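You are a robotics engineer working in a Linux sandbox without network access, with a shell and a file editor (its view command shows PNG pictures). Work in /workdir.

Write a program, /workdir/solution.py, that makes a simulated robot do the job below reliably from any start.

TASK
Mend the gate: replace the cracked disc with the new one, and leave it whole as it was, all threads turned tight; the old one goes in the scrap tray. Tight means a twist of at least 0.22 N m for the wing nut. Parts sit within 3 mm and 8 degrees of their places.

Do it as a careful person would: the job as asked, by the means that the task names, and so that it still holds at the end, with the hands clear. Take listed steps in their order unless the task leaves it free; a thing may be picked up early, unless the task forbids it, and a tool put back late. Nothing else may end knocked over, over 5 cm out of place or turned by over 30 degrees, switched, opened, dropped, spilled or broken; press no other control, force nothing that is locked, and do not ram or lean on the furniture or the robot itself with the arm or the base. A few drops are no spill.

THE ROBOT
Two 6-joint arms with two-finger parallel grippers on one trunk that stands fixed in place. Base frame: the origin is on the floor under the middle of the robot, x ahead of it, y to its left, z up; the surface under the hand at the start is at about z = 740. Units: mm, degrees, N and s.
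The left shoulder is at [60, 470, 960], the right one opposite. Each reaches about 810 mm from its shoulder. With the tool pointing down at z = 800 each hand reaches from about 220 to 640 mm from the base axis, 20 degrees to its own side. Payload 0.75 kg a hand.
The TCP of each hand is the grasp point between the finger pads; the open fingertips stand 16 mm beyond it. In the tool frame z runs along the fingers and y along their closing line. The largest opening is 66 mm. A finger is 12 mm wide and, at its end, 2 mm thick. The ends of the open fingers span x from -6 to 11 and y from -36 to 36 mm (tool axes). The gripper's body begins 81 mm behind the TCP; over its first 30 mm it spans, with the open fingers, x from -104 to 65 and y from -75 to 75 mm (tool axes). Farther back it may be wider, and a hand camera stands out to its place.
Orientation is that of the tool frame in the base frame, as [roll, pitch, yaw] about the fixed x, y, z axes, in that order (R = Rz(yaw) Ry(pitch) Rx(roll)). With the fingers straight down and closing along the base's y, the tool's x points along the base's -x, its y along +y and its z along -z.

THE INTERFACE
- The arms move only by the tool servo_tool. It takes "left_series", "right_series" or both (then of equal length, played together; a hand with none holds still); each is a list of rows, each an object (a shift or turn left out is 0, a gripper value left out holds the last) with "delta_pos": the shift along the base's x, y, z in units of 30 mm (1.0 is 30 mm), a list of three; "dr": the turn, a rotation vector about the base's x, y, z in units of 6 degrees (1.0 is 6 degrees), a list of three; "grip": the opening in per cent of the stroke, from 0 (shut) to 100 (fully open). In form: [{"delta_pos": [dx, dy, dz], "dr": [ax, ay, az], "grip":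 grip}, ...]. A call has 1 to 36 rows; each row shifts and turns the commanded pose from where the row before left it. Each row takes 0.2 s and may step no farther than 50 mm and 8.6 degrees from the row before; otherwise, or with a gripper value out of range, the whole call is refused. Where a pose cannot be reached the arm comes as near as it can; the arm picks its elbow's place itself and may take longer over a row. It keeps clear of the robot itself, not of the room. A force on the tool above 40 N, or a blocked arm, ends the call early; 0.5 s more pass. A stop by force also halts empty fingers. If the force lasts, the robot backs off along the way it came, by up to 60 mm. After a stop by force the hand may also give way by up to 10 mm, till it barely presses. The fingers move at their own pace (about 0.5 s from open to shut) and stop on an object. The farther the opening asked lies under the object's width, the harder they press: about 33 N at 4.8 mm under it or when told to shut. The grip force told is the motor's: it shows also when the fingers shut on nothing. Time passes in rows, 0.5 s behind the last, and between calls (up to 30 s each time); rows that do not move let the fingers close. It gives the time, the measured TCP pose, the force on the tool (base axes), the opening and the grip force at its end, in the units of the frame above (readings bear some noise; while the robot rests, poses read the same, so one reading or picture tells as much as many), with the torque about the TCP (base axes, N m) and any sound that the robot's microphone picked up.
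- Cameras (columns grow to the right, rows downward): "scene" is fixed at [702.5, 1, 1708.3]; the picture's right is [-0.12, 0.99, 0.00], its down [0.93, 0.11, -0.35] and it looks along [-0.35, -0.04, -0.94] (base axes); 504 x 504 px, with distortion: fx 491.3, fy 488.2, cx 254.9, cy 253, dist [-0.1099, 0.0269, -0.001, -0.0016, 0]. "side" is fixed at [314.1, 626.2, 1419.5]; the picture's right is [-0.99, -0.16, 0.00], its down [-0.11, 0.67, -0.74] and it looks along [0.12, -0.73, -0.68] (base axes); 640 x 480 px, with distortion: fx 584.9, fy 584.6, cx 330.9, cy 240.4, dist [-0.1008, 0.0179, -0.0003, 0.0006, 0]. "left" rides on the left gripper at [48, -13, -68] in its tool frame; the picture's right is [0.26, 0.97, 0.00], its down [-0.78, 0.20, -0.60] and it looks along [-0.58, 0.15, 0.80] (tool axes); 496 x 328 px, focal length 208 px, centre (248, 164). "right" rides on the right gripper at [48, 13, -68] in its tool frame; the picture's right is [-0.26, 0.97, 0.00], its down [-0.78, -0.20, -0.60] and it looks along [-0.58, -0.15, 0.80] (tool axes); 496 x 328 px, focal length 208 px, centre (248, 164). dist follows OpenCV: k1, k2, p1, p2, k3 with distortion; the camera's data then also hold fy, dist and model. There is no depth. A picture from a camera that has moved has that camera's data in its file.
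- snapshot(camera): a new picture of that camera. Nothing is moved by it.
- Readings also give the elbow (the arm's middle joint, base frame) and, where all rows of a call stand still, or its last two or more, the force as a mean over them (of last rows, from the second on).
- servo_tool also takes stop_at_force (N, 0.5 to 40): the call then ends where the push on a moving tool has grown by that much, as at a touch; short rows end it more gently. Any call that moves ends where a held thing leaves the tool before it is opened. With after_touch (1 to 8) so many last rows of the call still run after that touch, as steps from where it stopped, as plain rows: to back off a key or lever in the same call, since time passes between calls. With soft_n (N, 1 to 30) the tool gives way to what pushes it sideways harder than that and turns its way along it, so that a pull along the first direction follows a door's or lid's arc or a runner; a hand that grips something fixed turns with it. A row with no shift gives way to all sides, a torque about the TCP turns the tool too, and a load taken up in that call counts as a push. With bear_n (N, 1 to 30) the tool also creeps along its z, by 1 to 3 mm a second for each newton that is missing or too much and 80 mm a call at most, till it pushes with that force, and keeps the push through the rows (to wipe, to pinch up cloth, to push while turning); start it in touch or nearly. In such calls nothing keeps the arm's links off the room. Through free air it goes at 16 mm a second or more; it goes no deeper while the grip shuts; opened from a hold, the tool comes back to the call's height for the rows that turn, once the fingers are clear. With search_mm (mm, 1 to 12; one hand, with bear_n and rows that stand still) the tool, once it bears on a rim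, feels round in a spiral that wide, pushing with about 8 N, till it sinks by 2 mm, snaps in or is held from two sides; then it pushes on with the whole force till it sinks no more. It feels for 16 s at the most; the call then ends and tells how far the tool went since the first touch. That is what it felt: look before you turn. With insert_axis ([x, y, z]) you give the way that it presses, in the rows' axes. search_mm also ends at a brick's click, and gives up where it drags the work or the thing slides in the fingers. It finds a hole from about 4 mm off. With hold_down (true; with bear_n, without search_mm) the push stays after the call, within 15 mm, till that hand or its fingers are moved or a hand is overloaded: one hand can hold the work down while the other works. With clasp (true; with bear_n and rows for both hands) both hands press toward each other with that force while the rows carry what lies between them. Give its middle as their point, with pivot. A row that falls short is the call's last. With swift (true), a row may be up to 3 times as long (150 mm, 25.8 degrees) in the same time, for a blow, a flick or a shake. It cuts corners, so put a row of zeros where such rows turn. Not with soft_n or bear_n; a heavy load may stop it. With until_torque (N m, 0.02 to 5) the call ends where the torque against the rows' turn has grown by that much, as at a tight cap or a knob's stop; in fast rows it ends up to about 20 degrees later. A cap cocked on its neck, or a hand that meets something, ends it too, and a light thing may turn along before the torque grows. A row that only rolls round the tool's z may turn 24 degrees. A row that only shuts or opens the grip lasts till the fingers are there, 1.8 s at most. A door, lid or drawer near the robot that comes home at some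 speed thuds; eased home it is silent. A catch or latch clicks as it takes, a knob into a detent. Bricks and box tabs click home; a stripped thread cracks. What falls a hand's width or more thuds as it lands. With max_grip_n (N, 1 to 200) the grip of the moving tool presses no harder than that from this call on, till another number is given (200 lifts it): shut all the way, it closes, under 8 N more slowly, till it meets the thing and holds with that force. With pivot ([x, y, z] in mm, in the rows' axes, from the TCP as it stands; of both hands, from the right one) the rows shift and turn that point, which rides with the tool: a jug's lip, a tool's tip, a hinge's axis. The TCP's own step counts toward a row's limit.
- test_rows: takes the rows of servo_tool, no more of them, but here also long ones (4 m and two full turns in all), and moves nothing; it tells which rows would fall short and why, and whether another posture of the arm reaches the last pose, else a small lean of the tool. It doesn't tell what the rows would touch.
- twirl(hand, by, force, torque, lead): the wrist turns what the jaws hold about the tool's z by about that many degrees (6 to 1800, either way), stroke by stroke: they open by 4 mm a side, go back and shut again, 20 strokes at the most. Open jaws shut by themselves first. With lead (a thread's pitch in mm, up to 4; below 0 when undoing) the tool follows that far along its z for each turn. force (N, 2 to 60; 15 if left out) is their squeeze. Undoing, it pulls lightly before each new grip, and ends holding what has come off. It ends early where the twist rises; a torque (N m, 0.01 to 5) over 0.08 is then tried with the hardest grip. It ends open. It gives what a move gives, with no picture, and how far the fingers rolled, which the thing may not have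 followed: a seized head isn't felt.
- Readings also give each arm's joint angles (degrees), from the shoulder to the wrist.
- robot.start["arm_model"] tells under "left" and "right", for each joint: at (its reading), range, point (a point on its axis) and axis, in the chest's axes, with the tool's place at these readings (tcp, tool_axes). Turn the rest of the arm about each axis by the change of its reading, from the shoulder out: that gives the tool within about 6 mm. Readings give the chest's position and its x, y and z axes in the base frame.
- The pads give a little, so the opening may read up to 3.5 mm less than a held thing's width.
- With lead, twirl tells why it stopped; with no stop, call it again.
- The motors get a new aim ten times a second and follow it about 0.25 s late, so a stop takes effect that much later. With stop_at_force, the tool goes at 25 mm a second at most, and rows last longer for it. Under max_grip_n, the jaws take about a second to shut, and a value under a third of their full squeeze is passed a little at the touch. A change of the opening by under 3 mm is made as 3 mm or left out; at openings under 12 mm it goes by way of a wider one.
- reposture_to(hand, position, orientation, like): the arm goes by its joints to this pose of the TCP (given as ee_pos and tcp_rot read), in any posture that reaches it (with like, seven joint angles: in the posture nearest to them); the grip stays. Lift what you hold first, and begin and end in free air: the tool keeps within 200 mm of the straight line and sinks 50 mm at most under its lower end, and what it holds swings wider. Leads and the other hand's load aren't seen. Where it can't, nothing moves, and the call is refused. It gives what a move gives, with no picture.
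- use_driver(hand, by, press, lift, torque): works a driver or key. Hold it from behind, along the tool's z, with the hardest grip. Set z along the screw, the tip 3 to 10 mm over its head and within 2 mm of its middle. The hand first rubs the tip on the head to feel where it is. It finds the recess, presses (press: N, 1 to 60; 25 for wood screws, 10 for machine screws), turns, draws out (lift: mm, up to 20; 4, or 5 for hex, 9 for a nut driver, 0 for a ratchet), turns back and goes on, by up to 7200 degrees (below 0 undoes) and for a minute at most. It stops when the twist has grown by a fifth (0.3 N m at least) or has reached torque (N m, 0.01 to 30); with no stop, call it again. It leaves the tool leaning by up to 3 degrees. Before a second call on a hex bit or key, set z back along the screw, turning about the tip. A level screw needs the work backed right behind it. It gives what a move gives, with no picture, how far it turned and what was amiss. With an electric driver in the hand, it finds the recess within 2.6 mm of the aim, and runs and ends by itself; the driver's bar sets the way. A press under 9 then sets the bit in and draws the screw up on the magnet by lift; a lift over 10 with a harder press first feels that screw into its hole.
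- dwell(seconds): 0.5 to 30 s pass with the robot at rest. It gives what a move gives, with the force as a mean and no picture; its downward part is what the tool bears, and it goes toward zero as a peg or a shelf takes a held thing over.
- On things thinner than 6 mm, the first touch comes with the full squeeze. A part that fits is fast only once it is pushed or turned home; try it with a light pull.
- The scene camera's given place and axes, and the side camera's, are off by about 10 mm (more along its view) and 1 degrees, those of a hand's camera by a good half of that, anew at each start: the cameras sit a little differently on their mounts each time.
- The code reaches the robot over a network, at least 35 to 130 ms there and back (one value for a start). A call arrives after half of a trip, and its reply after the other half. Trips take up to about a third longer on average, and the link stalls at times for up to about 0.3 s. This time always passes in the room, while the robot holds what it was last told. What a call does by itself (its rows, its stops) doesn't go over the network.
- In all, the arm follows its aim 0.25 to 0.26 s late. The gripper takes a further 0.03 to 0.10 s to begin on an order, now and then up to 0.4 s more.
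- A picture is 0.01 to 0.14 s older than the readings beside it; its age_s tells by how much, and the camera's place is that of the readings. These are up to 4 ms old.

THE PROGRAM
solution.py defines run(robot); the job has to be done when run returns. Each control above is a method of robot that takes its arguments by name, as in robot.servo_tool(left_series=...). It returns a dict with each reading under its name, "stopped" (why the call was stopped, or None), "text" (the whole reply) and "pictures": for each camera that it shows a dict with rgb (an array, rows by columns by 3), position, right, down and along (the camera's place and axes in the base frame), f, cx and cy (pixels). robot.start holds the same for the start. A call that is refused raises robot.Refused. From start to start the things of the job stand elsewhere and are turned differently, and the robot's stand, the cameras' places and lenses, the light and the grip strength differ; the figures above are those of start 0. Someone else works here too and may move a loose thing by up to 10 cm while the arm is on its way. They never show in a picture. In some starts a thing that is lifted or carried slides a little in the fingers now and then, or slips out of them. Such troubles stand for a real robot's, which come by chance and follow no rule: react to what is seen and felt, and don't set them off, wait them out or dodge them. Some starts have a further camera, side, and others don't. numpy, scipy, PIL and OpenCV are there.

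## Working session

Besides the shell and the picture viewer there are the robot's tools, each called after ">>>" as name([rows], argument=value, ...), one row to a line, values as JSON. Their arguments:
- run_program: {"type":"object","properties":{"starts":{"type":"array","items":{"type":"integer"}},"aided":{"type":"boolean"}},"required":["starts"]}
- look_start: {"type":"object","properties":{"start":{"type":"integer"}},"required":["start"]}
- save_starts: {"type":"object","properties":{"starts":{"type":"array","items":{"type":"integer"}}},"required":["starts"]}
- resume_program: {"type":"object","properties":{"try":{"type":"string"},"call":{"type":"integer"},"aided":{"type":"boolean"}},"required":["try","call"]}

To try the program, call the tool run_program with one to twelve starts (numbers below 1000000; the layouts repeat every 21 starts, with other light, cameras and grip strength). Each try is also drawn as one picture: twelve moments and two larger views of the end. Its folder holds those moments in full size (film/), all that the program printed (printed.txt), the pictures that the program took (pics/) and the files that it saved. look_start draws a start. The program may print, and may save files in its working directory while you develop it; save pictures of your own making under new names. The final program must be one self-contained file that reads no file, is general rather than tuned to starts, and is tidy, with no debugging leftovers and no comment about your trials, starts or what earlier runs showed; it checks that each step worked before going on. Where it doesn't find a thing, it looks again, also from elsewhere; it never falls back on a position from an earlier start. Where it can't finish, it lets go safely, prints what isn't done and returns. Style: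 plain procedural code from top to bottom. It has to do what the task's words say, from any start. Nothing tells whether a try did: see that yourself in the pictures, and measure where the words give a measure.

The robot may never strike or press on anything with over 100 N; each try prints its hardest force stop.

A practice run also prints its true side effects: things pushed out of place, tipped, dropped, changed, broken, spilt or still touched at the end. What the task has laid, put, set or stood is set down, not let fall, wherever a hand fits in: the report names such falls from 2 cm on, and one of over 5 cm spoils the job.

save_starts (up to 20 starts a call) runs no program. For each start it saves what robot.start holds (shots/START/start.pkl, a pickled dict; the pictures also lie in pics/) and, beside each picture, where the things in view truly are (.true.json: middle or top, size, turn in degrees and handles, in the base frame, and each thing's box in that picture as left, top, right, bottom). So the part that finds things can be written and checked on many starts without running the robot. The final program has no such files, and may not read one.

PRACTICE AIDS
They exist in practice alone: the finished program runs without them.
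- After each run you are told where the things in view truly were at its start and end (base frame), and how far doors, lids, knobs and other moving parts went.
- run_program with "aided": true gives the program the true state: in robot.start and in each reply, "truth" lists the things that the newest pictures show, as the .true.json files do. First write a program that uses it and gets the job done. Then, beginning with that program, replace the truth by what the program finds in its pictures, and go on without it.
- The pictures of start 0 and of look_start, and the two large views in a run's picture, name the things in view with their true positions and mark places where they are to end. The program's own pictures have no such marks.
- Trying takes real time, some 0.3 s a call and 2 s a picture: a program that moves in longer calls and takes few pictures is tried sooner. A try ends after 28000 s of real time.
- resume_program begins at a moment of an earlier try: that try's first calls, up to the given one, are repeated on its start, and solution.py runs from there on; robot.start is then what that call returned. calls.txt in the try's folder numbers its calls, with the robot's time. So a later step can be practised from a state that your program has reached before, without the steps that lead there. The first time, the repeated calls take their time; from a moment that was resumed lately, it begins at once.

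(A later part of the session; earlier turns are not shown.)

```bash
cd /workdir && cat src/40_steps.py
```

```text
# ---------------------------------------------------------------- finding things again

def find_panel(arm):
    """Measure the panel from above and then from near by, and set the survey's map right by it."""
    for turn in (0, -50, 50, None, 0, -50):
        if turn is None:
            survey([])
            continue
        go = swing_to if tool(arm)[2, 3] > 950 else travel
        go(arm, viewpoint(arm, carry(panel(), (81, 0, 0)), 140, turn))
        S.active = arm
        if not watch(arm, (20, 20, 45))["sighted"]:
            continue
        travel(arm, viewpoint(arm, carry(panel(), (70, 0, 0)), 80, -70), None if arm.part else 30)
        if watch(arm, (0, 5, 15))["sighted"]:
            break
    else:
        raise Trouble("the hand's camera does not show the panel")
    if np.linalg.norm(panel()[:2, 3] - S.origin) > 35:
        S.origin = panel()[:2, 3]
    if S.board is not None:
        S.skew, S.board = panel() @ inv(S.board), None
        for thing in S.surveyed:
            thing.pose = S.skew @ thing.pose


def call(arm):
    """Let this arm work while the other stays aside."""
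    if S.active is not arm:
        if S.active:
            retire(S.active)
        find_panel(arm)


def scan(arm, thing, picture):
    """The best fit of a thing on the stud or within 12 cm of its last place, apart from the other things."""
    best, most, step = None, 0.95, max(thing.radius * 0.8, 24)
    others = [other for other in S.parts if other is not thing and not on_stud(other)]
    guesses = [(carry(panel(), (0, 0, thing.seat)), [2, 2, 8])]
    for shift in np.mgrid[-120:121:step, -120:121:step, :1].reshape(3, -1).T:
        place = thing.pose[:3, 3] + shift
        guesses.append(((*place[:2], PANEL_Z if beyond_panel(place) < 0 else TABLE_Z), [0.6 * step, 0.6 * step, 4]))
    for place, reach in guesses:
        seen = inv(camera(arm)) @ flat(*place, heading(thing.pose))
        if seen[2, 3] < 30 or np.any(np.abs(project(picture, seen, (0, 0, 0)) - [248, 164]) > [260, 176]):
            continue
        pose, quality = fit_shape(picture, seen, thing.shape, reach + [0, 0, thing.period / 2], count=1200)
        pose = camera(arm) @ pose
        if quality > most and all(np.linalg.norm((pose - other.pose)[:2, 3]) > 12 for other in others):
            best, most = pose, quality
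    S.quality = most
    return best


def search(arm, thing):
    """Look for a thing that is not where it was, from several sides and then with the fixed cameras."""
    for height, turn in ((70, -60), (110, 0), (110, -120), (110, 110), (150, 50)):
        travel(arm, viewpoint(arm, thing.pose[:3, 3], height, turn))
        pose = scan(arm, thing, watch(arm, (0, 5, 20, 45)))
        if pose is not None:
            thing.pose = pose
            return
    if thing is not S.new_disc:
        raise Trouble("the " + thing.name + " is not to be found")
    survey([thing])
    call(arm)


def watch_panel(arm):
    """Measure the panel from where the hand is; if it has gone, find it and give None."""
    picture = watch(arm, (0, 5, 12))
    if picture["sighted"]:
        return picture
    find_panel(arm)
    return None


# ---------------------------------------------------------------- handling a part

def carried(arm):
    return tool(arm) @ arm.held


def on_stud(part):
    return np.hypot(*on_panel(part.pose)[:2, 3]) < 6


def seated(part):
    """Whether a part sits on the stud at its height, and the disc with its gate over the entrance."""
    pose = on_panel(part.pose)
    return on_stud(part) and abs(pose[2, 3] - part.seat) < 3.5 and (part.period < 360 or abs(heading(pose)) < 5)


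def is_elsewhere(part, expected):
    shift, turn = np.split(offset(expected, part.pose), 2)
    return np.linalg.norm(shift[:2]) > 8 or abs(turn[2]) > 22


def lift(arm, height):
    """Raise the tool straight up by at least so much."""
    goal = raised(tool(arm), height + 1.5)
    for attempt in range(5):
        glide(arm, goal, pace=4.0 if arm.part else 6.0, insist=2.0 if attempt else 1.0)
        if tool(arm)[2, 3] > goal[2, 3] - 4:
            return
    raise Trouble("the hand does not rise")


def take(arm, part, grasp):
    """Go down on a part, looking at it on the way, and close the fingers on it; False if that did not work."""
    for height, within in ((part.top - part.pinch[2] + 8, 2.0), (0, 1.0), (0, 1.0), (0, 1.0)):
        expected = part.pose
        settle(arm, raised(part.pose @ grasp.pose, height), within=within, level=4.0 if height else 1.5)
        if not spot(arm, part, watch(arm)) and height or is_elsewhere(part, expected):
            return False
        miss = np.abs(carry(part.pose @ grasp.pose, TIP) - carry(tool(arm), TIP)).max()
        if miss < 1.7:
            break
    if miss > 4:
        return False
    grip(arm, 0)
    if not grasp.width - 5 < arm.gap < grasp.width + 1.5:
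        grip(arm, grasp.width + 16)
        return False
    arm.part, arm.width, arm.held = part, grasp.width, inv(tool(arm)) @ part.pose
    arm.held[1, 3] -= carry(arm.held, part.pinch)[1]
    return True


def release(arm, height):
    """Let go of the held part, which comes to rest at this height."""
    pose = carried(arm)
    arm.part.pose, arm.part = flat(*pose[:2, 3], height, heading(pose)), None
    grip(arm, arm.width + 16)


def draw_off(arm):
    """Draw the held part up off the stud; if the panel comes along, put it back and give False.

    The nut may still hang in its thread, so it is only drawn off with the panel in view."""
    part = arm.part
    watch(arm)
    for _ in range(8):
        before, angles, height = on_panel(carried(arm)), arm.angles, tool(arm)[2, 3]
        if before[2, 3] > STUD_TOP + 3:
            return True
        rise = 7.0 if before[2, 3] < part.seat + 7 else 11.0
        settle(arm, *hole_to(arm, (0, 0), before[2, 3] + rise, heading(before)), within=3.0, level=3.0, tries=4)
        if not watch(arm)["sighted"] and part is S.nut or tool(arm)[2, 3] < height + 2:
            drive(arm, [joints(arm) + (angles - arm.angles) * share for share in (0.25, 0.5, 0.75, 1, 1)])
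            break
    release(arm, PANEL_Z + part.seat)
    part.pose[:2, 3], part.bound = panel()[:2, 3], True
    return False


def set_down(arm, pose):
    """Lower the held part onto its place and let go."""
    settle(arm, raised(pose, 9) @ inv(arm.held), arm.held[:3, 3], within=3.0, level=4.0)
    watch(arm)
    idle = S.reply[arm.hand + "_wrist_force"][2]
    for attempt in range(4):
        glide(arm, raised(pose, -2.5) @ inv(arm.held), arm.held[:3, 3], insist=2.0 if attempt else 1.0)
        if carried(arm)[2, 3] < pose[2, 3] + 1.2 or S.reply[arm.hand + "_wrist_force"][2] > idle + 6:
            break
    release(arm, pose[2, 3])


def put_down(arm, pose):
    """Carry the held part to a free place and set it down there."""
    pose = on_panel(pose)
    travel(arm, raised(panel() @ pose, 20) @ inv(arm.held))
    watch(arm)
    set_down(arm, panel() @ pose)


def park(arm):
    """Set the held part down wherever that is easiest."""
    places, costs = free_places(arm.part, relief(arm.part))
    place = choose(arm, places, costs + np.linalg.norm(places[:, :3, 3] - carried(arm)[:3, 3], axis=1) / 100)
    if place is None:
        raise Trouble("there is no place for the " + arm.part.name)
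    put_down(arm, place)


def tray_goals():
    return np.array([flat(*S.tray.pose[:2, 3], TABLE_Z + 4, yaw) for yaw in range(0, 360, 15)])


def lay_in_tray(arm, end):
    """Set the held part down in the tray; if that is gone or out of reach, somewhere else for the time being."""
    for turn in (-90, 0, 90, -45, 45):
        travel(arm, raised(end, 45) @ inv(arm.held))
        found = spot_tray(arm, watch(arm))
        if found and np.linalg.norm((S.tray.pose - end)[:2, 3]) < 9:
            set_down(arm, flat(*S.tray.pose[:2, 3], TABLE_Z + 4, heading(end)))
            return
        if not found:
            travel(arm, viewpoint(arm, S.tray.pose[:3, 3], 110, turn))
            found = spot_tray(arm, watch(arm))
        end = choose(arm, tray_goals(), 0)
        if end is None:
            break
    park(arm)
    if not found:
        survey([S.tray])


def hole(arm):
    """Where the foot of the held part's hole is, in the panel's frame."""
    return on_panel(carried(arm))[:3, 3]


def hole_to(arm, place, height, yaw):
    """The tool's pose that puts the held part's hole there, and that hole in the tool's frame."""
    return panel() @ flat(*place, height, yaw) @ inv(arm.held), arm.held[:3, 3]


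def line_up(arm, place, yaw):
    """Hold the part just above the stud's top, its hole at this place; False if it does not get there."""
    for attempt in range(7):
        if hole(arm)[2] > STUD_TOP + 25 or np.hypot(*hole(arm)[:2]) > 10:
            travel(arm, hole_to(arm, (0, 0), STUD_TOP + 12, yaw)[0])
        else:
            settle(arm, *hole_to(arm, place, STUD_TOP + 4.5, yaw), within=0.5, level=1.6)
        if watch_panel(arm) and np.linalg.norm(hole(arm)[:2] - place) < 0.8 + 0.1 * attempt and hole(arm)[2] < STUD_TOP + 7.5:
            return True
    return False


def slide_down(arm, yaw):
    """Slide the held part down the stud to its seat; False if it rests on the stud's top or has come off it."""
    seat, stalls = arm.part.seat, 0
    while hole(arm)[2] > seat + 1.5 and stalls < 3:
        place, height = hole(arm)[:2], hole(arm)[2]
        if height > STUD_TOP - 2 and np.hypot(*place) > 3:
            return False
        if height > STUD_TOP - 2:
            glide(arm, *hole_to(arm, -0.3 * place, STUD_TOP - 6 - stalls, yaw), pace=1.5, tilt=4.0, insist=1.5)
        else:
            glide(arm, *hole_to(arm, (0, 0), max(height - 10, seat - 2 - stalls), yaw), pace=3.0, insist=1.5)
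        watch(arm)
        stalls += hole(arm)[2] > height - 1.5
    return hole(arm)[2] < min(seat + 6, STUD_TOP - 2.4) and np.hypot(*hole(arm)[:2]) < 2


def thread_on(arm, end):
    """Bring the held part's hole over the stud, slide it down to its seat and let go."""
    part, yaw, drift = arm.part, heading(on_panel(end)), np.zeros(2)
    for _ in range(6):
        if not line_up(arm, -drift, yaw):
            continue
        start = hole(arm)[:2]
        glide(arm, *hole_to(arm, start, STUD_TOP - 5.5, yaw), pace=2.5, tilt=4.0)
        watch(arm)
        drift = np.clip(0.4 * drift + 0.6 * (hole(arm)[:2] - start), -2.5, 2.5)
        if slide_down(arm, yaw):
            release(arm, PANEL_Z + part.seat)
            part.pose[:2, 3] = panel()[:2, 3]
            return
        lift(arm, max(STUD_TOP + 4 - hole(arm)[2], 3))
    park(arm)


def draw_nearer(disc):
    """Slide a disc that lies too far off over the table, with the shut fingers on its face."""
    arm = nearest_arm(disc.pose)
    call(arm)
    for height in (45, 12):
        places = carry(disc.pose, rot(np.arange(70, 291, 20)[:, None] * [0, 0, 1]) @ [28, 0, 3])
        place = places[np.linalg.norm(places - arm.shoulder, axis=1).argmin()]
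        pose = upright(*place, home(arm, disc.pose)) @ frame(rot([0, -35, 0])) @ frame(place=-TIP - [8, 0, 0])
        travel(arm, raised(pose, height + 10), 20)
        expected = disc.pose
        if not spot(arm, disc, watch(arm), 14, 20):
            search(arm, disc)
        if is_elsewhere(disc, expected):
            return
    pull = frame(place=rot([0, 0, home(arm, disc.pose)]) @ [55, 0, 0])
    grip(arm, 0)
    glide(arm, raised(pose, -7), pace=2.5)
    glide(arm, pull @ raised(pose, -9), pace=3.0)
    lift(arm, 30)
    grip(arm, 27)
    disc.pose = pull @ disc.pose


def make_trip(part, goals, finals, deliver=None):
    """Plan one trip with a part and make it, as far as that works. deliver puts the part at one of its goals."""
    trip = plan(part, goals, finals, deliver is not None)
    if part is S.new_disc and beyond_panel(part.pose[:3, 3]) > 0 and (trip is None or trip.cost > 18):
        draw_nearer(part)
        return
    if trip is None:
        raise Trouble("no arm can take the " + part.name + " where it has to go")
    if trip.arm is not S.active:
        call(trip.arm)
        return
    arm, part.pose, end = trip.arm, trip.start, on_panel(trip.end)
    travel(arm, raised(part.pose @ trip.grasp.pose, part.top + 28), trip.grasp.width + 16)
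    picture = watch(arm)
    expected = part.pose
    if not spot(arm, part, picture, 14, 20):
        search(arm, part)
        return
    if is_elsewhere(part, expected):
        return
    if not take(arm, part, trip.grasp):
        trip.grasp.cost += 1.5
        return
    try:
        if on_stud(part) and not draw_off(arm):
            return
        (deliver if trip.final else put_down)(arm, panel() @ end)
    except Slipped:
        part.pose, arm.part = carried(arm), None
        lift(arm, 25)
        grip(arm, 30)
        search(arm, part)
        return
    if S.active is arm:
        lift(arm, part.top + 6)
        if not spot(arm, part, watch(arm), 6, 20, 2.5):
            search(arm, part)


# ---------------------------------------------------------------- the wing nut's thread

def wrist_roll(arm):
    return wrap(heading(tool(arm)) - home(arm, panel()))


def twist(arm):
    return S.reply[arm.hand + "_ft_torque"][2]


def over_stud(arm, height, turn):
    return upright(*carry(panel(), (0, 0, height)), home(arm, panel()) + turn) @ frame(place=-TIP)


def grip_nut(arm, sense):
    """Look at the nut and take it by its hub, wound back for a stroke: sense is 1 to undo it, -1 to do it up."""
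    nut = S.nut
    for _ in range(6):
        if np.hypot(*carry(on_panel(tool(arm)), TIP)[:2]) > 6 or arm.gap < 40:
            travel(arm, over_stud(arm, 56, -90), 46)
        else:
            lift(arm, max(on_panel(nut.pose)[2, 3] + 8 - carry(on_panel(tool(arm)), TIP)[2], 3))
            roll(arm, -90 - wrist_roll(arm))
        picture = watch_panel(arm)
        if picture is None or not (spot(arm, nut, picture, 2, 35, 2) or spot(arm, nut, picture, 2, 90, 5)):
            continue
        height = np.clip(on_panel(nut.pose)[2, 3] + 0.5, 19, nut.seat)
        nut.pose = panel() @ flat(0, 0, height, heading(on_panel(nut.pose)))
        turn = wrap(heading(nut.pose) - home(arm, panel()) + 82 * sense, 180) - 70 * sense
        tip = carry(on_panel(tool(arm)), TIP)
        if tip[2] > height + 20 or np.hypot(*tip[:2]) > 4:
            settle(arm, over_stud(arm, min(tip[2], height + 22), -90), within=1.5, level=4.0)
            watch(arm)
        roll(arm, turn - wrist_roll(arm))
        settle(arm, over_stud(arm, height + 3.3, turn), within=1.5)
        grip(arm, 0)
        if 10 < arm.gap < 15:
            return
        grip(arm, 46)
    raise Trouble("the fingers get no hold on the wing nut")


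def leave_nut(arm, sense):
    """Let go of the nut after a stroke; a panel that has crept is first drawn back to its place by it."""
    relax(arm, 0)
    height, start, creep = on_panel(S.nut.pose)[2, 3] + 0.5 * sense, tool(arm), panel()[:2, 3] - S.origin
    if np.linalg.norm(creep) > 9 and height < 23.5:
        settle(arm, flat(*-creep, 0) @ start, within=3.0, level=3.0, tries=3)
        relax(arm, 0)
        shift_panel(S.state + np.r_[np.zeros(12), (carry(tool(arm), TIP) - carry(start, TIP))[:2], 0])
    grip(arm, 46)
    S.nut.pose = panel() @ flat(0, 0, height, heading(on_panel(tool(arm))) - 20 * sense)


def undo_nut(arm):
    """Turn the nut anticlockwise out of its thread, bearing on it so that the panel stays put.

    The last half turn leaves its wings along the panel."""
    strokes = 2 + round(2 * max(S.nut.seat - on_panel(S.nut.pose)[2, 3], 0))
    for stroke in range(strokes):
        grip_nut(arm, 1)
        low = on_panel(S.nut.pose)[2, 3] < 21 and stroke < 2
        press(arm, 9 if low else 3)
        if low:
            roll(arm, 60, 8)
        along = min(wrap(heading(panel()) - home(arm, panel()) - 110, 180) + 110, 155)
        roll(arm, (90 if stroke < strokes - 1 else along) - wrist_roll(arm))
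        leave_nut(arm, 1)
    S.nut.bound = False


def do_up_nut(arm):
    """Run the nut down and turn it on until the twist is well over what is asked."""
    running, firm, S.nut.bound = [], 0, True
    for _ in range(26):
        grip_nut(arm, -1)
        near, last = on_panel(S.nut.pose)[2, 3] < 20.5, 0.0
        press(arm, 10 if firm else 5 if near else 3)
        while wrist_roll(arm) > (-150 if firm else -82) and firm < 14:
            roll(arm, -8 if firm else -15 if near else -30, 16)
            load = twist(arm) - (np.median(running) if len(running) > 4 else 0.1)
            S.loads = getattr(S, 'loads', []) + [round(load, 2)]
            if firm and min(load, last) > TIGHT:
                leave_nut(arm, -1)
                return
            if firm:
                firm += 1
            elif load > 0.15 and on_panel(S.nut.pose)[2, 3] < 22:
                press(arm, 10)
                firm = 1
            else:
                running.append(twist(arm))
            last = load
        leave_nut(arm, -1)
        if firm >= 14:
            break
    raise Trouble("the wing nut does not tighten")


def gate_is_whole(arm):
    """Look whether the nut is down and the disc is still in its place."""
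    for turn in (-90, -45, -130, 0):
        travel(arm, over_stud(arm, 56, turn), 46)
        picture = watch_panel(arm)
        if picture and spot(arm, S.nut, picture, 2, 90, 5) and spot(arm, S.new_disc, picture, 2, 30):
            if seated(S.new_disc) and on_panel(S.nut.pose)[2, 3] < 21.5:
                return True
    return False


TIGHT = 0.33
```

```bash
cd /workdir && cat src/50_job.py
```

```text
# ---------------------------------------------------------------- the job

def seat_goals(part):
    return (panel() @ flat(0, 0, part.seat, 38 * (part is S.nut)))[None]


def put_aside(part):
    """Take a part off the stud and lay it down within reach."""
    for _ in range(8):
        if not on_stud(part):
            return
        if part is S.nut and part.bound:
            call(nearest_arm(panel()))
            undo_nut(S.active)
        make_trip(part, seat_goals(part), part.grasps[:3])
    raise Trouble("the " + part.name + " does not come off the stud")


def scrap(part):
    """Lay a part in the tray."""
    for _ in range(14):
        if np.abs((inv(S.tray.pose) @ part.pose)[:2, 3]).max() < 23:
            return
        make_trip(part, tray_goals(), [grasp for grasp in part.grasps if abs(grasp.lean) < 30], lay_in_tray)
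    raise Trouble("the " + part.name + " does not get into the tray")


def put_on(part):
    """Put a part on the stud."""
    for _ in range(14):
        if seated(part):
            return
        make_trip(part, seat_goals(part), part.grasps[:3], thread_on)
    raise Trouble("the " + part.name + " does not get onto the stud")


def prepare(robot):
    """Set up the arms and the things, and find where they are."""
    S.robot, S.active, S.parts, S.origin = robot, None, [], np.zeros(2)
    S.arms = [make_arm(hand, robot.start) for hand in HANDS]
    S.state, S.doubt = np.zeros(15), np.zeros((15, 15))
    for arm in S.arms:
        spread = inv(forward(arm, arm.angles)[1]) * [3, 3, 2, 2.2, 2.2, 2.5]
        S.doubt[arm.span, arm.span] = spread @ spread.T
        arm.mount, agreed = find_mount(arm, robot.start["pictures"][arm.hand])
    S.nut = make_thing("wing nut", nut_shape(), 180, (0, 0, 2), 14, 25)
    S.spacer = make_thing("spacer", spacer_shape(), 0, (0, 0, 5), 18, 3)
    S.old_disc, S.new_disc = (make_thing(name, disc_shape(), 360, (28, 0, 6), 11) for name in ("cracked disc", "new disc"))
    S.tray = make_thing("scrap tray", tray_shape(), 90)
    survey([S.new_disc, S.tray])
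    S.old_disc.pose, S.spacer.pose, S.nut.pose = (raised(panel(), height) for height in (0, 3, 19))
    S.parts = [S.nut, S.spacer, S.old_disc, S.new_disc]
    for part in S.parts:
        part.grasps = [make_grasp(part, way, lean) for way in ((180, 0, 90, 270) if part.period == 360 else (180,))
                       for lean in (0, 12, -12, 24, -24, 34, -34, 43, -43)]


def mend(todo):
    """Do the steps, striking each off the list; a gate that is not right at the end is taken apart once more."""
    for _ in range(2):
        put_aside(S.nut)
        put_aside(S.spacer)
        scrap(S.old_disc)
        todo.discard("the cracked disc is not in the tray")
        put_on(S.new_disc)
        todo.discard("the new disc is not fitted")
        put_on(S.spacer)
        put_on(S.nut)
        call(nearest_arm(panel()))
        do_up_nut(S.active)
        if gate_is_whole(S.active):
            todo.clear()
            return
    raise Trouble("the parts do not sit as they should")


def withdraw(arm):
    """Set down whatever the hand still holds and put the arm aside."""
    try:
        if arm.part:
            park(arm)
    except (Trouble, Slipped):
        arm.part = None
    if arm.gap < 20:
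        grip(arm, 34)
    retire(arm)


def run(robot):
    todo = {"the cracked disc is not in the tray", "the new disc is not fitted", "the gate is not closed and tight"}
    try:
        prepare(robot)
        mend(todo)
    except (Trouble, robot.Refused) as trouble:
        print("Stopped:", trouble)
    for arm in S.arms:
        withdraw(arm)
    print("Not done: " + "; ".join(sorted(todo)) if todo else "The gate is mended.")
```

```bash
cd /workdir && cat src/38_plan.py; cat src/x_common.py; cat mk.sh; cat w/t.sh; cat w/ed.py
```

```text
# ---------------------------------------------------------------- room and reach

def cells(points):
    """Row and column of points on the map."""
    index = np.clip(np.round((points[..., :2] - MAP[0, 0]) / CELL).astype(int), 0, np.array(MAP.shape[:2]) - 1)
    return index[..., 0], index[..., 1]


def beyond_panel(points):
    """How far points lie outside the panel's border; below 0 inside."""
    return (np.abs(carry(inv(panel()), points)[..., :2] - [81, 0]) - [127, 100]).max(-1)


def relief(without):
    """A map of the heights of the panel, its stud, the tray and all parts but one."""
    heights = np.where(beyond_panel(np.dstack([MAP, np.zeros(MAP.shape[:2])])) < 0, PANEL_Z, TABLE_Z)
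    points = np.vstack([carry(panel(), [(0, 0, STUD_TOP)])]
                       + [carry(thing.pose, thing.shape[:, :3]) for thing in S.parts + [S.tray] if thing is not without])
    np.maximum.at(heights, cells(points), points[:, 2])
    return cv2.dilate(heights, np.ones((3, 3)))


def hand_points(gap):
    """Points on the fingers, and a little below the gripper's body and its camera."""
    fingers = [(x, side * (gap / 2 + thick), 16 - 43 * run) for run in (0.1, 0.3, 0.6, 1.0) for side in (1, -1)
               for x in (-1.4 - 15.6 * run, 7 + 10 * run) for thick in (0, 2 + 18.5 * run)]
    body = [(x, y, -69) for x in np.linspace(-104, 65, 12) for y in np.linspace(-75, 75, 11)]
    return np.array(fingers + body + [(x, y, -50) for x in (36, 60) for y in (-26, 0, 26)])


def nearest_arm(pose):
    return min(S.arms, key=lambda arm: np.linalg.norm((pose[:3, 3] - arm.shoulder)[:2]))


def strain(arm, poses):
    """How awkward each of these tool poses is for the arm; infinite where it is out of reach."""
    reach = carry_all(poses, WRIST[None])[:, 0] - arm.shoulder
    length = np.linalg.norm(reach, axis=1)
    across = np.cross([0, 0, 1], reach) / np.linalg.norm(reach[:, :2], axis=1)[:, None]
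    droop = np.degrees(np.arccos(np.minimum(length / 606, 1)))
    forearm = Rotation.from_rotvec(across * droop[:, None], degrees=True).apply(reach / length[:, None])
    x, y, z = np.einsum("nij,ni->jn", poses[:, :3, :3], forearm)
    pitch, spin = np.degrees(np.arccos(z)), np.degrees(np.abs(np.arctan2(y, -x)))
    slope = droop + np.degrees(np.arcsin(reach[:, 2] / length))
    cost = np.maximum([(length - 560) / 20, (spin - 140) / 25, (50 - pitch) / 10, (17 - slope) / 2], 0).sum(0)
    return np.where((length > 220) & (length < 599) & (pitch > 30) & (spin < 162) & (slope > 13.5), cost, np.inf)


def effort(arm, poses, grasp, heights):
    """The cost of taking or leaving a part at each of these poses; infinite where the hand has no room."""
    tools = poses @ grasp.pose
    cost = strain(arm, tools) + np.abs(wrap(heading(tools) - heading(panel()) - 190)) / 150
    possible = np.isfinite(cost)
    points = carry_all(tools[possible], hand_points(grasp.width + 16))
    cost[possible] += np.where((points[..., 2] > heights[cells(points)]).all(1), 0, np.inf)
    return cost


def make_grasp(part, way, lean):
    """The tool in the part's frame: its camera side towards the heading way, leaning about the closing line."""
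    pose = raised(upright(*part.pinch, way), 6 * np.sin(np.radians(abs(lean)))) @ frame(rot([0, lean, 0]))
    return SimpleNamespace(pose=pose @ frame(place=-TIP - [2, 0, 0]), width=18.0 if way % 180 else part.width,
                           lean=lean, cost=(lean / (14 if part.radius > 30 else 6)) ** 2 + {180: 0, 0: 1}.get(way, 3))


def free_places(part, heights):
    """Poses on the panel or the bare table where the part can be put down, and the cost of each."""
    size = 2 * int((part.radius + 3) / CELL) + 1
    room = cv2.getStructuringElement(cv2.MORPH_ELLIPSE, (size, size))
    points = np.dstack([MAP, heights])
    outside, away = beyond_panel(points), np.linalg.norm(MAP - panel()[:2, 3], axis=2)
    bare = S.bare[cells(carry(inv(S.skew), points))]
    free = (cv2.dilate(heights, room) == heights) & (away < 260) & np.where(
        heights == PANEL_Z, outside < -12 - part.radius / 2, (heights == TABLE_Z) & (bare > part.radius + 20))
    crowding = cv2.distanceTransform((heights <= PANEL_Z).astype(np.uint8), cv2.DIST_L2, 5) * CELL - part.radius
    cost = away / 200 + 3.0 * (heights == TABLE_Z) + np.maximum(30 - crowding, 0) / 10
    if part.radius < 30:
        farthest = np.max([np.linalg.norm(MAP - arm.shoulder[:2], axis=2) for arm in S.arms], axis=0)
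        cost += np.maximum(660 - farthest, 0) / 30 + 100 * (away < 45 + part.radius)
    chosen = np.zeros_like(free)
    chosen[::3, ::3] = free[::3, ::3]
    yaws = heading(part.pose) + np.arange(0, 360, 30)
    poses = frames(rot(np.tile(yaws, chosen.sum())[:, None] * [0, 0, 1]), np.repeat(points[chosen], len(yaws), 0))
    return poses, np.repeat(cost[chosen], len(yaws))


def plan(part, goals, finals, direct):
    """Choose the part's next trip: to one of the goals, held by one of the final grasps, or to a place on the way.

    Gives None if no arm can do either."""
    heights, fussy = relief(part), 0.3 * (len(goals) == 1)
    places, costs = free_places(part, heights)
    onward = np.full(len(places), np.inf)
    for arm in S.arms:
        for grasp in finals:
            last = effort(arm, goals, grasp, heights).min() + grasp.cost + abs(grasp.lean) * fussy
            onward = np.minimum(onward, costs + last + effort(arm, places, grasp, heights))
    places, onward = places[np.isfinite(onward)], onward[np.isfinite(onward)]
    lying = np.array([part.pose @ flat(0, 0, 0, turn) for turn in range(0, 360, part.period or 30)])
    trips = []
    for arm in S.arms:
        for grasp in part.grasps:
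            first = effort(arm, lying, grasp, heights) + grasp.cost + 0.5 * (arm is not S.active)
            if not np.isfinite(first.min()):
                continue
            start = lying[first.argmin()]
            for ends, later, final in ((goals, abs(grasp.lean) * fussy, True), (places, onward + 3, False)):
                if len(ends) and not (final and not (direct and any(grasp is other for other in finals))):
                    swing = np.abs(wrap(heading(ends) - heading(start))) * (abs(grasp.lean) + 1) / 600
                    cost = first.min() + effort(arm, ends, grasp, heights) + later + swing
                    trips.append(SimpleNamespace(cost=cost.min(), arm=arm, grasp=grasp, start=start,
                                                 end=ends[cost.argmin()], final=final))
    return min((trip for trip in trips if np.isfinite(trip.cost)), key=lambda trip: trip.cost, default=None)


def choose(arm, poses, costs):
    """The one of these poses at which the held part is easiest to leave, or None."""
    grasp = SimpleNamespace(pose=inv(arm.held), width=arm.width)
    swing = np.abs(wrap(heading(poses) - heading(carried(arm)))) / 300
    costs = costs + swing + effort(arm, poses, grasp, relief(arm.part))
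    return poses[costs.argmin()] if np.isfinite(costs).any() else None


def travel(arm, goal, gap=None):
    """Take the hand, with what it holds, straight to a pose above the work, rising over whatever is in the way."""
    heights = np.maximum(cv2.dilate(relief(arm.part), np.ones((7, 7))), PANEL_Z + 7)
    points = hand_points(max(arm.gap, gap or 0))
    if arm.part:
        points = np.vstack([points, carry(arm.held, arm.part.shape[::2, :3])])
    for _ in range(2):
        first, final = joints(arm), posture(arm, goal)
        start, end = carry(tool(arm), TIP), carry(goal, TIP)
        count = int(max(np.linalg.norm(end - start) / (14 if arm.part else 24), np.abs(final - first).max() / 7)) + 1
        shares = np.arange(count + 1)[:, None] / count
        postures = first + shares * (final - first)
        poses = np.array([forward(arm, angles)[0] for angles in postures])
        poses[:, :3, 3] += start + shares * (end - start) - carry_all(poses, TIP[None])[:, 0]
        swept = carry_all(poses, points)
        rises = np.maximum((heights[cells(swept)] + 11 - swept[..., 2]).max(1), 0)
        rises = (rises - 6.0 * count * np.abs(shares - shares.T)).max(1)
        if rises[0] < 5:
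            break
        lift(arm, rises[0])
    postures = [solve(arm, raised(*step[:2]), step[2]) for step in zip(poses, rises, postures)]
    drive(arm, postures[1:] + postures[-1:], gap)
    relax(arm)


def viewpoint(arm, target, height, turn=0.0):
    """A pose from which the hand's camera shows a place from about this height; turn is the wrist's roll."""
    yaw = home(arm, frame(place=target)) + turn
    pose = upright(*target[:2], target[2] + height + TIP[2], yaw) @ frame(place=(0.35 * height - 10, 0, 0))
    out = pose[:2, 3] - arm.shoulder[:2]
    reach = np.sqrt(585 ** 2 - (carry(pose, WRIST) - arm.shoulder)[2] ** 2)
    pose[:2, 3] = arm.shoulder[:2] + out * min(1, reach / np.linalg.norm(out))
    return pose


def retire(arm):
    """Put an arm aside, clear of the table and of the fixed cameras' view."""
    if tool(arm)[2, 3] < 880:
        travel(arm, viewpoint(arm, np.r_[tool(arm)[:2, 3], PANEL_Z], 125,
                              wrap(heading(tool(arm)) - home(arm, tool(arm))) / 2))
    rest = upright(330, 480 * arm.side, 1000, 180)
    if np.linalg.norm(tool(arm)[:3, 3] - rest[:3, 3]) > 60:
        swing_to(arm, rest)
    if S.active is arm:
        S.active = None


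import sys, pickle, functools, traceback
np.set_printoptions(precision=2,suppress=True,linewidth=200,sign=' ',floatmode='fixed')
LOG=[]; TRACE=open('trace.txt','w'); S.T={}; NCALL=[0]
LINES=[]
def say(*a): print(*a,file=TRACE,flush=True); LINES.append(' '.join(map(str,a)))
def truths(r): return {t['name']:t for t in r.get('truth',[])}
def f1(v): return '['+' '.join('%.1f'%x for x in v)+']'
def pz(P): return f1(np.r_[P[:3,3],heading(P),np.degrees(np.arccos(min(1,abs(P[2,2]))))])
def extra(r):
    return ' '.join(l for l in r['text'].split('\n') if not l.startswith(('left_','right_','chest','time_s')) and 'allow' not in l and 'stops so far' not in l and l.strip())[:200]
def tell(tag,arm):
    r=S.reply; h=arm.hand
    say('%4.0f #%d %-9s'%(r['time_s'],NCALL[0],tag),h[0],f1(carry(inv(panel())@tool(arm),TIP)),'tilt',f1(np.degrees(tool(arm)[:2,2])),'yaw %.0f'%heading(inv(panel())@tool(arm)),'gap',arm.gap,'Fz',r[h+'_wrist_force'][2],'Tz',r[h+'_ft_torque'][2],
        ('part '+pz(on_panel(carried(arm)))) if arm.part else '')
DEPTH=[0]
def traced(name):
    fn=globals()[name]
    @functools.wraps(fn)
    def w(arm,*a,**k):
        DEPTH[0]+=1
        try: out=fn(arm,*a,**k)
        finally: DEPTH[0]-=1
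        if DEPTH[0]==0: tell(name+('!' if out is False else ''),arm)
        return out
    globals()[name]=w
for n in ('swing_to','travel','glide','settle','press','roll','grip','lift'): traced(n)
def headed(name):
    fn=globals()[name]
    def w(*a,**k):
        say('==',name,*[getattr(x,'hand',None) or getattr(x,'name','') for x in a if isinstance(x,SimpleNamespace)])
        try: out=fn(*a,**k)
        except Slipped: say('==!! SLIP in',name); raise
        if out is False: say('==!',name,'False')
        return out
    globals()[name]=w
for n in ('survey','find_panel','search','take','draw_off','set_down','thread_on','make_trip','undo_nut','do_up_nut','lay_in_tray','park','line_up','gate_is_whole','put_aside','scrap','put_on','draw_nearer'): headed(n)
_note=note
def note(r):
    if r.get('stopped') or extra(r): say('   >>> ',r.get('stopped'),'|',extra(r))
    return _note(r)
_plan=plan
def plan(part,*a):
    t=_plan(part,*a)
    if t is None: say('   plan None'); return t
    say('   plan',t.arm.hand,'way %.0f lean %d cost %.1f'%(heading(t.grasp.pose),t.grasp.lean,t.cost),pz(on_panel(t.start)),'->',pz(on_panel(t.end)),t.final); return t
def look(arm):
    r=S.robot.snapshot(camera=arm.hand); picture=dict(r['pictures'][arm.hand]); picture["clear"]=clear_view(arm,picture,arm.gap)
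    S.T=truths(r)
    LOG.append(dict(tag='',pic=dict(picture,clear=picture['clear'].astype(np.uint8),rgb=cv2.imencode('.png',picture['rgb'])[1]),cam=camera(arm),tool=tool(arm),panel=panel(),truth=S.T,hand=arm.hand,gap=arm.gap,mount=arm.mount,held=arm.held.copy() if arm.part else None,part=arm.part.name if arm.part else None,poses={t.name:t.pose for t in S.parts+[S.tray]}))
    LOG[-1]['pic']['clear']=cv2.imencode('.png',LOG[-1]['pic']['clear'])[1]
    return picture
def tr(n):
    T=S.T
    if n not in T: return ''
    t=T[n]
    if 'nuc end panel' in T and n!='nuc end panel':
        p=T['nuc end panel']; c=carry(inv(flat(*p['centre'][:2],757,p['yaw'])@flat(-81,0,0)),[*t['centre'][:2],t['foot_top_z'][0]])
        return 'T %.0f %.0f %.0f y%d t%d'%(*c,wrap(t['yaw']-p['yaw']),t['tilt'])
    return 'TW %d %d %d y%d t%d'%(*t['centre'][:2],t['foot_top_z'][0],t['yaw'],t['tilt'])
_watch=watch
def watch(arm,*a):
    p=_watch(arm,*a); LOG[-1].update(cam=camera(arm),tool=tool(arm),panel=panel())
    say('       watch',len(LOG)-1,'+' if p['sighted'] else 'NO',S.fit,f1(np.r_[carry(panel(),(81,0,0))[:2],S.state[14]]),tr('nuc end panel'),*(('q%.2f/%.2f'%S.quality,'at',pz(on_panel(carried(arm))),tr(arm.part.name)) if arm.part else ()))
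    return p
_spot=spot
def spot(arm,part,picture,*a,**k):
    ok=_spot(arm,part,picture,*a,**k); say('       spot',part.name,'q%.2f'%S.quality,'' if ok else 'FAIL',pz(on_panel(part.pose) if 'nuc end panel' in S.T else part.pose),tr(part.name)); return ok
_scan=scan
def scan(arm,thing,picture):
    P=_scan(arm,thing,picture); say('       scan',thing.name,'q%.2f'%S.quality,'None' if P is None else pz(on_panel(P) if 'nuc end panel' in S.T else P),tr(thing.name)); return P
_spot_tray=spot_tray
def spot_tray(arm,picture):
    ok=_spot_tray(arm,picture); say('       spot tray q%.2f'%S.quality,'' if ok else 'FAIL',pz(S.tray.pose),tr('scrap tray')); return ok
_mend=mend
def mend(todo):
    try: _mend(todo)
    except Trouble: say(traceback.format_exc()); raise
_run=run
DR=[]; _drive=drive
def drive(arm,postures,gap=None,insist=1.0):
    a0=joints(arm); l0=lead_now(arm); out=_drive(arm,postures,gap,insist)
    DR.append(dict(hand=arm.hand,a0=a0,l0=l0,goal=postures[-1],n=len(postures),a1=joints(arm),aim=arm.aim+bend(arm),lead=lead_now(arm),F=S.reply[arm.hand+'_wrist_force'],load=np.hypot(*(carry(tool(arm),WRIST)-arm.shoulder)[:2])/500,call=NCALL[0],caller=sys._getframe(1).f_code.co_name,part=arm.part and arm.part.name,t=S.reply['time_s']))
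    return out
EK=[]; _update=update_state; _grip=grip
def update_state(arm,seen,slide):
    EK.append(dict(hand=arm.hand,angles=arm.angles.copy(),seen=seen,slide=slide,T=S.T.get('nuc end panel'),state=S.state.copy(),fit=S.fit,part=bool(arm.part),n=len(LOG)-1,info=S.info)); return _update(arm,seen,slide)
def grip(arm,gap):
    EK.append(dict(grip=gap,hand=arm.hand,tip=carry(on_panel(tool(arm)),TIP))); return _grip(arm,gap)
class Counting:
    def __init__(s,r): s.r=r; s.start=r.start; s.Refused=r.Refused
    def __getattr__(s,n):
        def f(**k):
            NCALL[0]+=1
            return getattr(s.r,n)(**k)
        return f
def run(robot):
    try: _run(Counting(robot))
    except Exception as e: say(traceback.format_exc()); print('FAILED',repr(e),'t=%.0f'%S.reply['time_s'])
    finally:
        print(*['%s=%d'%(k.strip('= '),n) for k,n in ((k,sum(k in l for l in LINES)) for k in ('== make_trip','== search','SLIP','FAIL','== survey','== find_panel','>>>','take False','draw_off False','== line_up','== park')) if n],f1(10*np.array(getattr(S,'loads',[])[-5:])))
        pickle.dump(LOG,open('log.pkl','wb')); pickle.dump(DR,open('dr.pkl','wb')); pickle.dump((EK,S.arms[0].__dict__|dict(part=0),S.arms[1].__dict__|dict(part=0)),open('ek.pkl','wb'))
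#!/bin/bash
cd /workdir; cat src/[0-9]*.py src/x_common.py src/$1.py > solution.py
#!/bin/bash
# t.sh run pattern nlines [occurrence]
f=$(ls -d /workdir/runs/$1)/trace.txt
n=$(grep -n -- "$2" $f | sed -n "${4:-1}p" | cut -d: -f1)
sed -n "$((n-${5:-0})),$((n+$3))p" $f | sed 's/tilt \[[^]]*\] //; s/ Tz [-0-9.]*//; s/  */ /g' | cut -c1-${W:-170}
def sub(p,a,b,n=1):
    p='/workdir/'+p; s=open(p).read(); assert s.count(a)>=1,(p,a); open(p,'w').write(s.replace(a,b) if n==0 else s.replace(a,b,n))
def func(p,name,new):
    import re
    p='/workdir/'+p; s=open(p).read(); m=re.search(r'^def %s\(.*?(?=^\S|\Z)'%name,s[:],re.S|re.M)
    i=s.index('def %s('%name) if s.startswith('def %s('%name) else s.index('\ndef %s('%name)+1
    m=re.search(r'\n\n\n(?=\S)',s[i:]); j=i+m.start()+1 if m else len(s)
    if new: open(p,'w').write(s[:i]+new.strip('\n')+'\n'+s[j:])
    else: open(p,'w').write(s[:i]+s[j+2:])
B,V,P,U,L,T,J=('src/'+x for x in ('10_base.py','20_vision.py','30_parts.py','35_survey.py','38_plan.py','40_steps.py','50_job.py'))
X='src/x_common.py'
```

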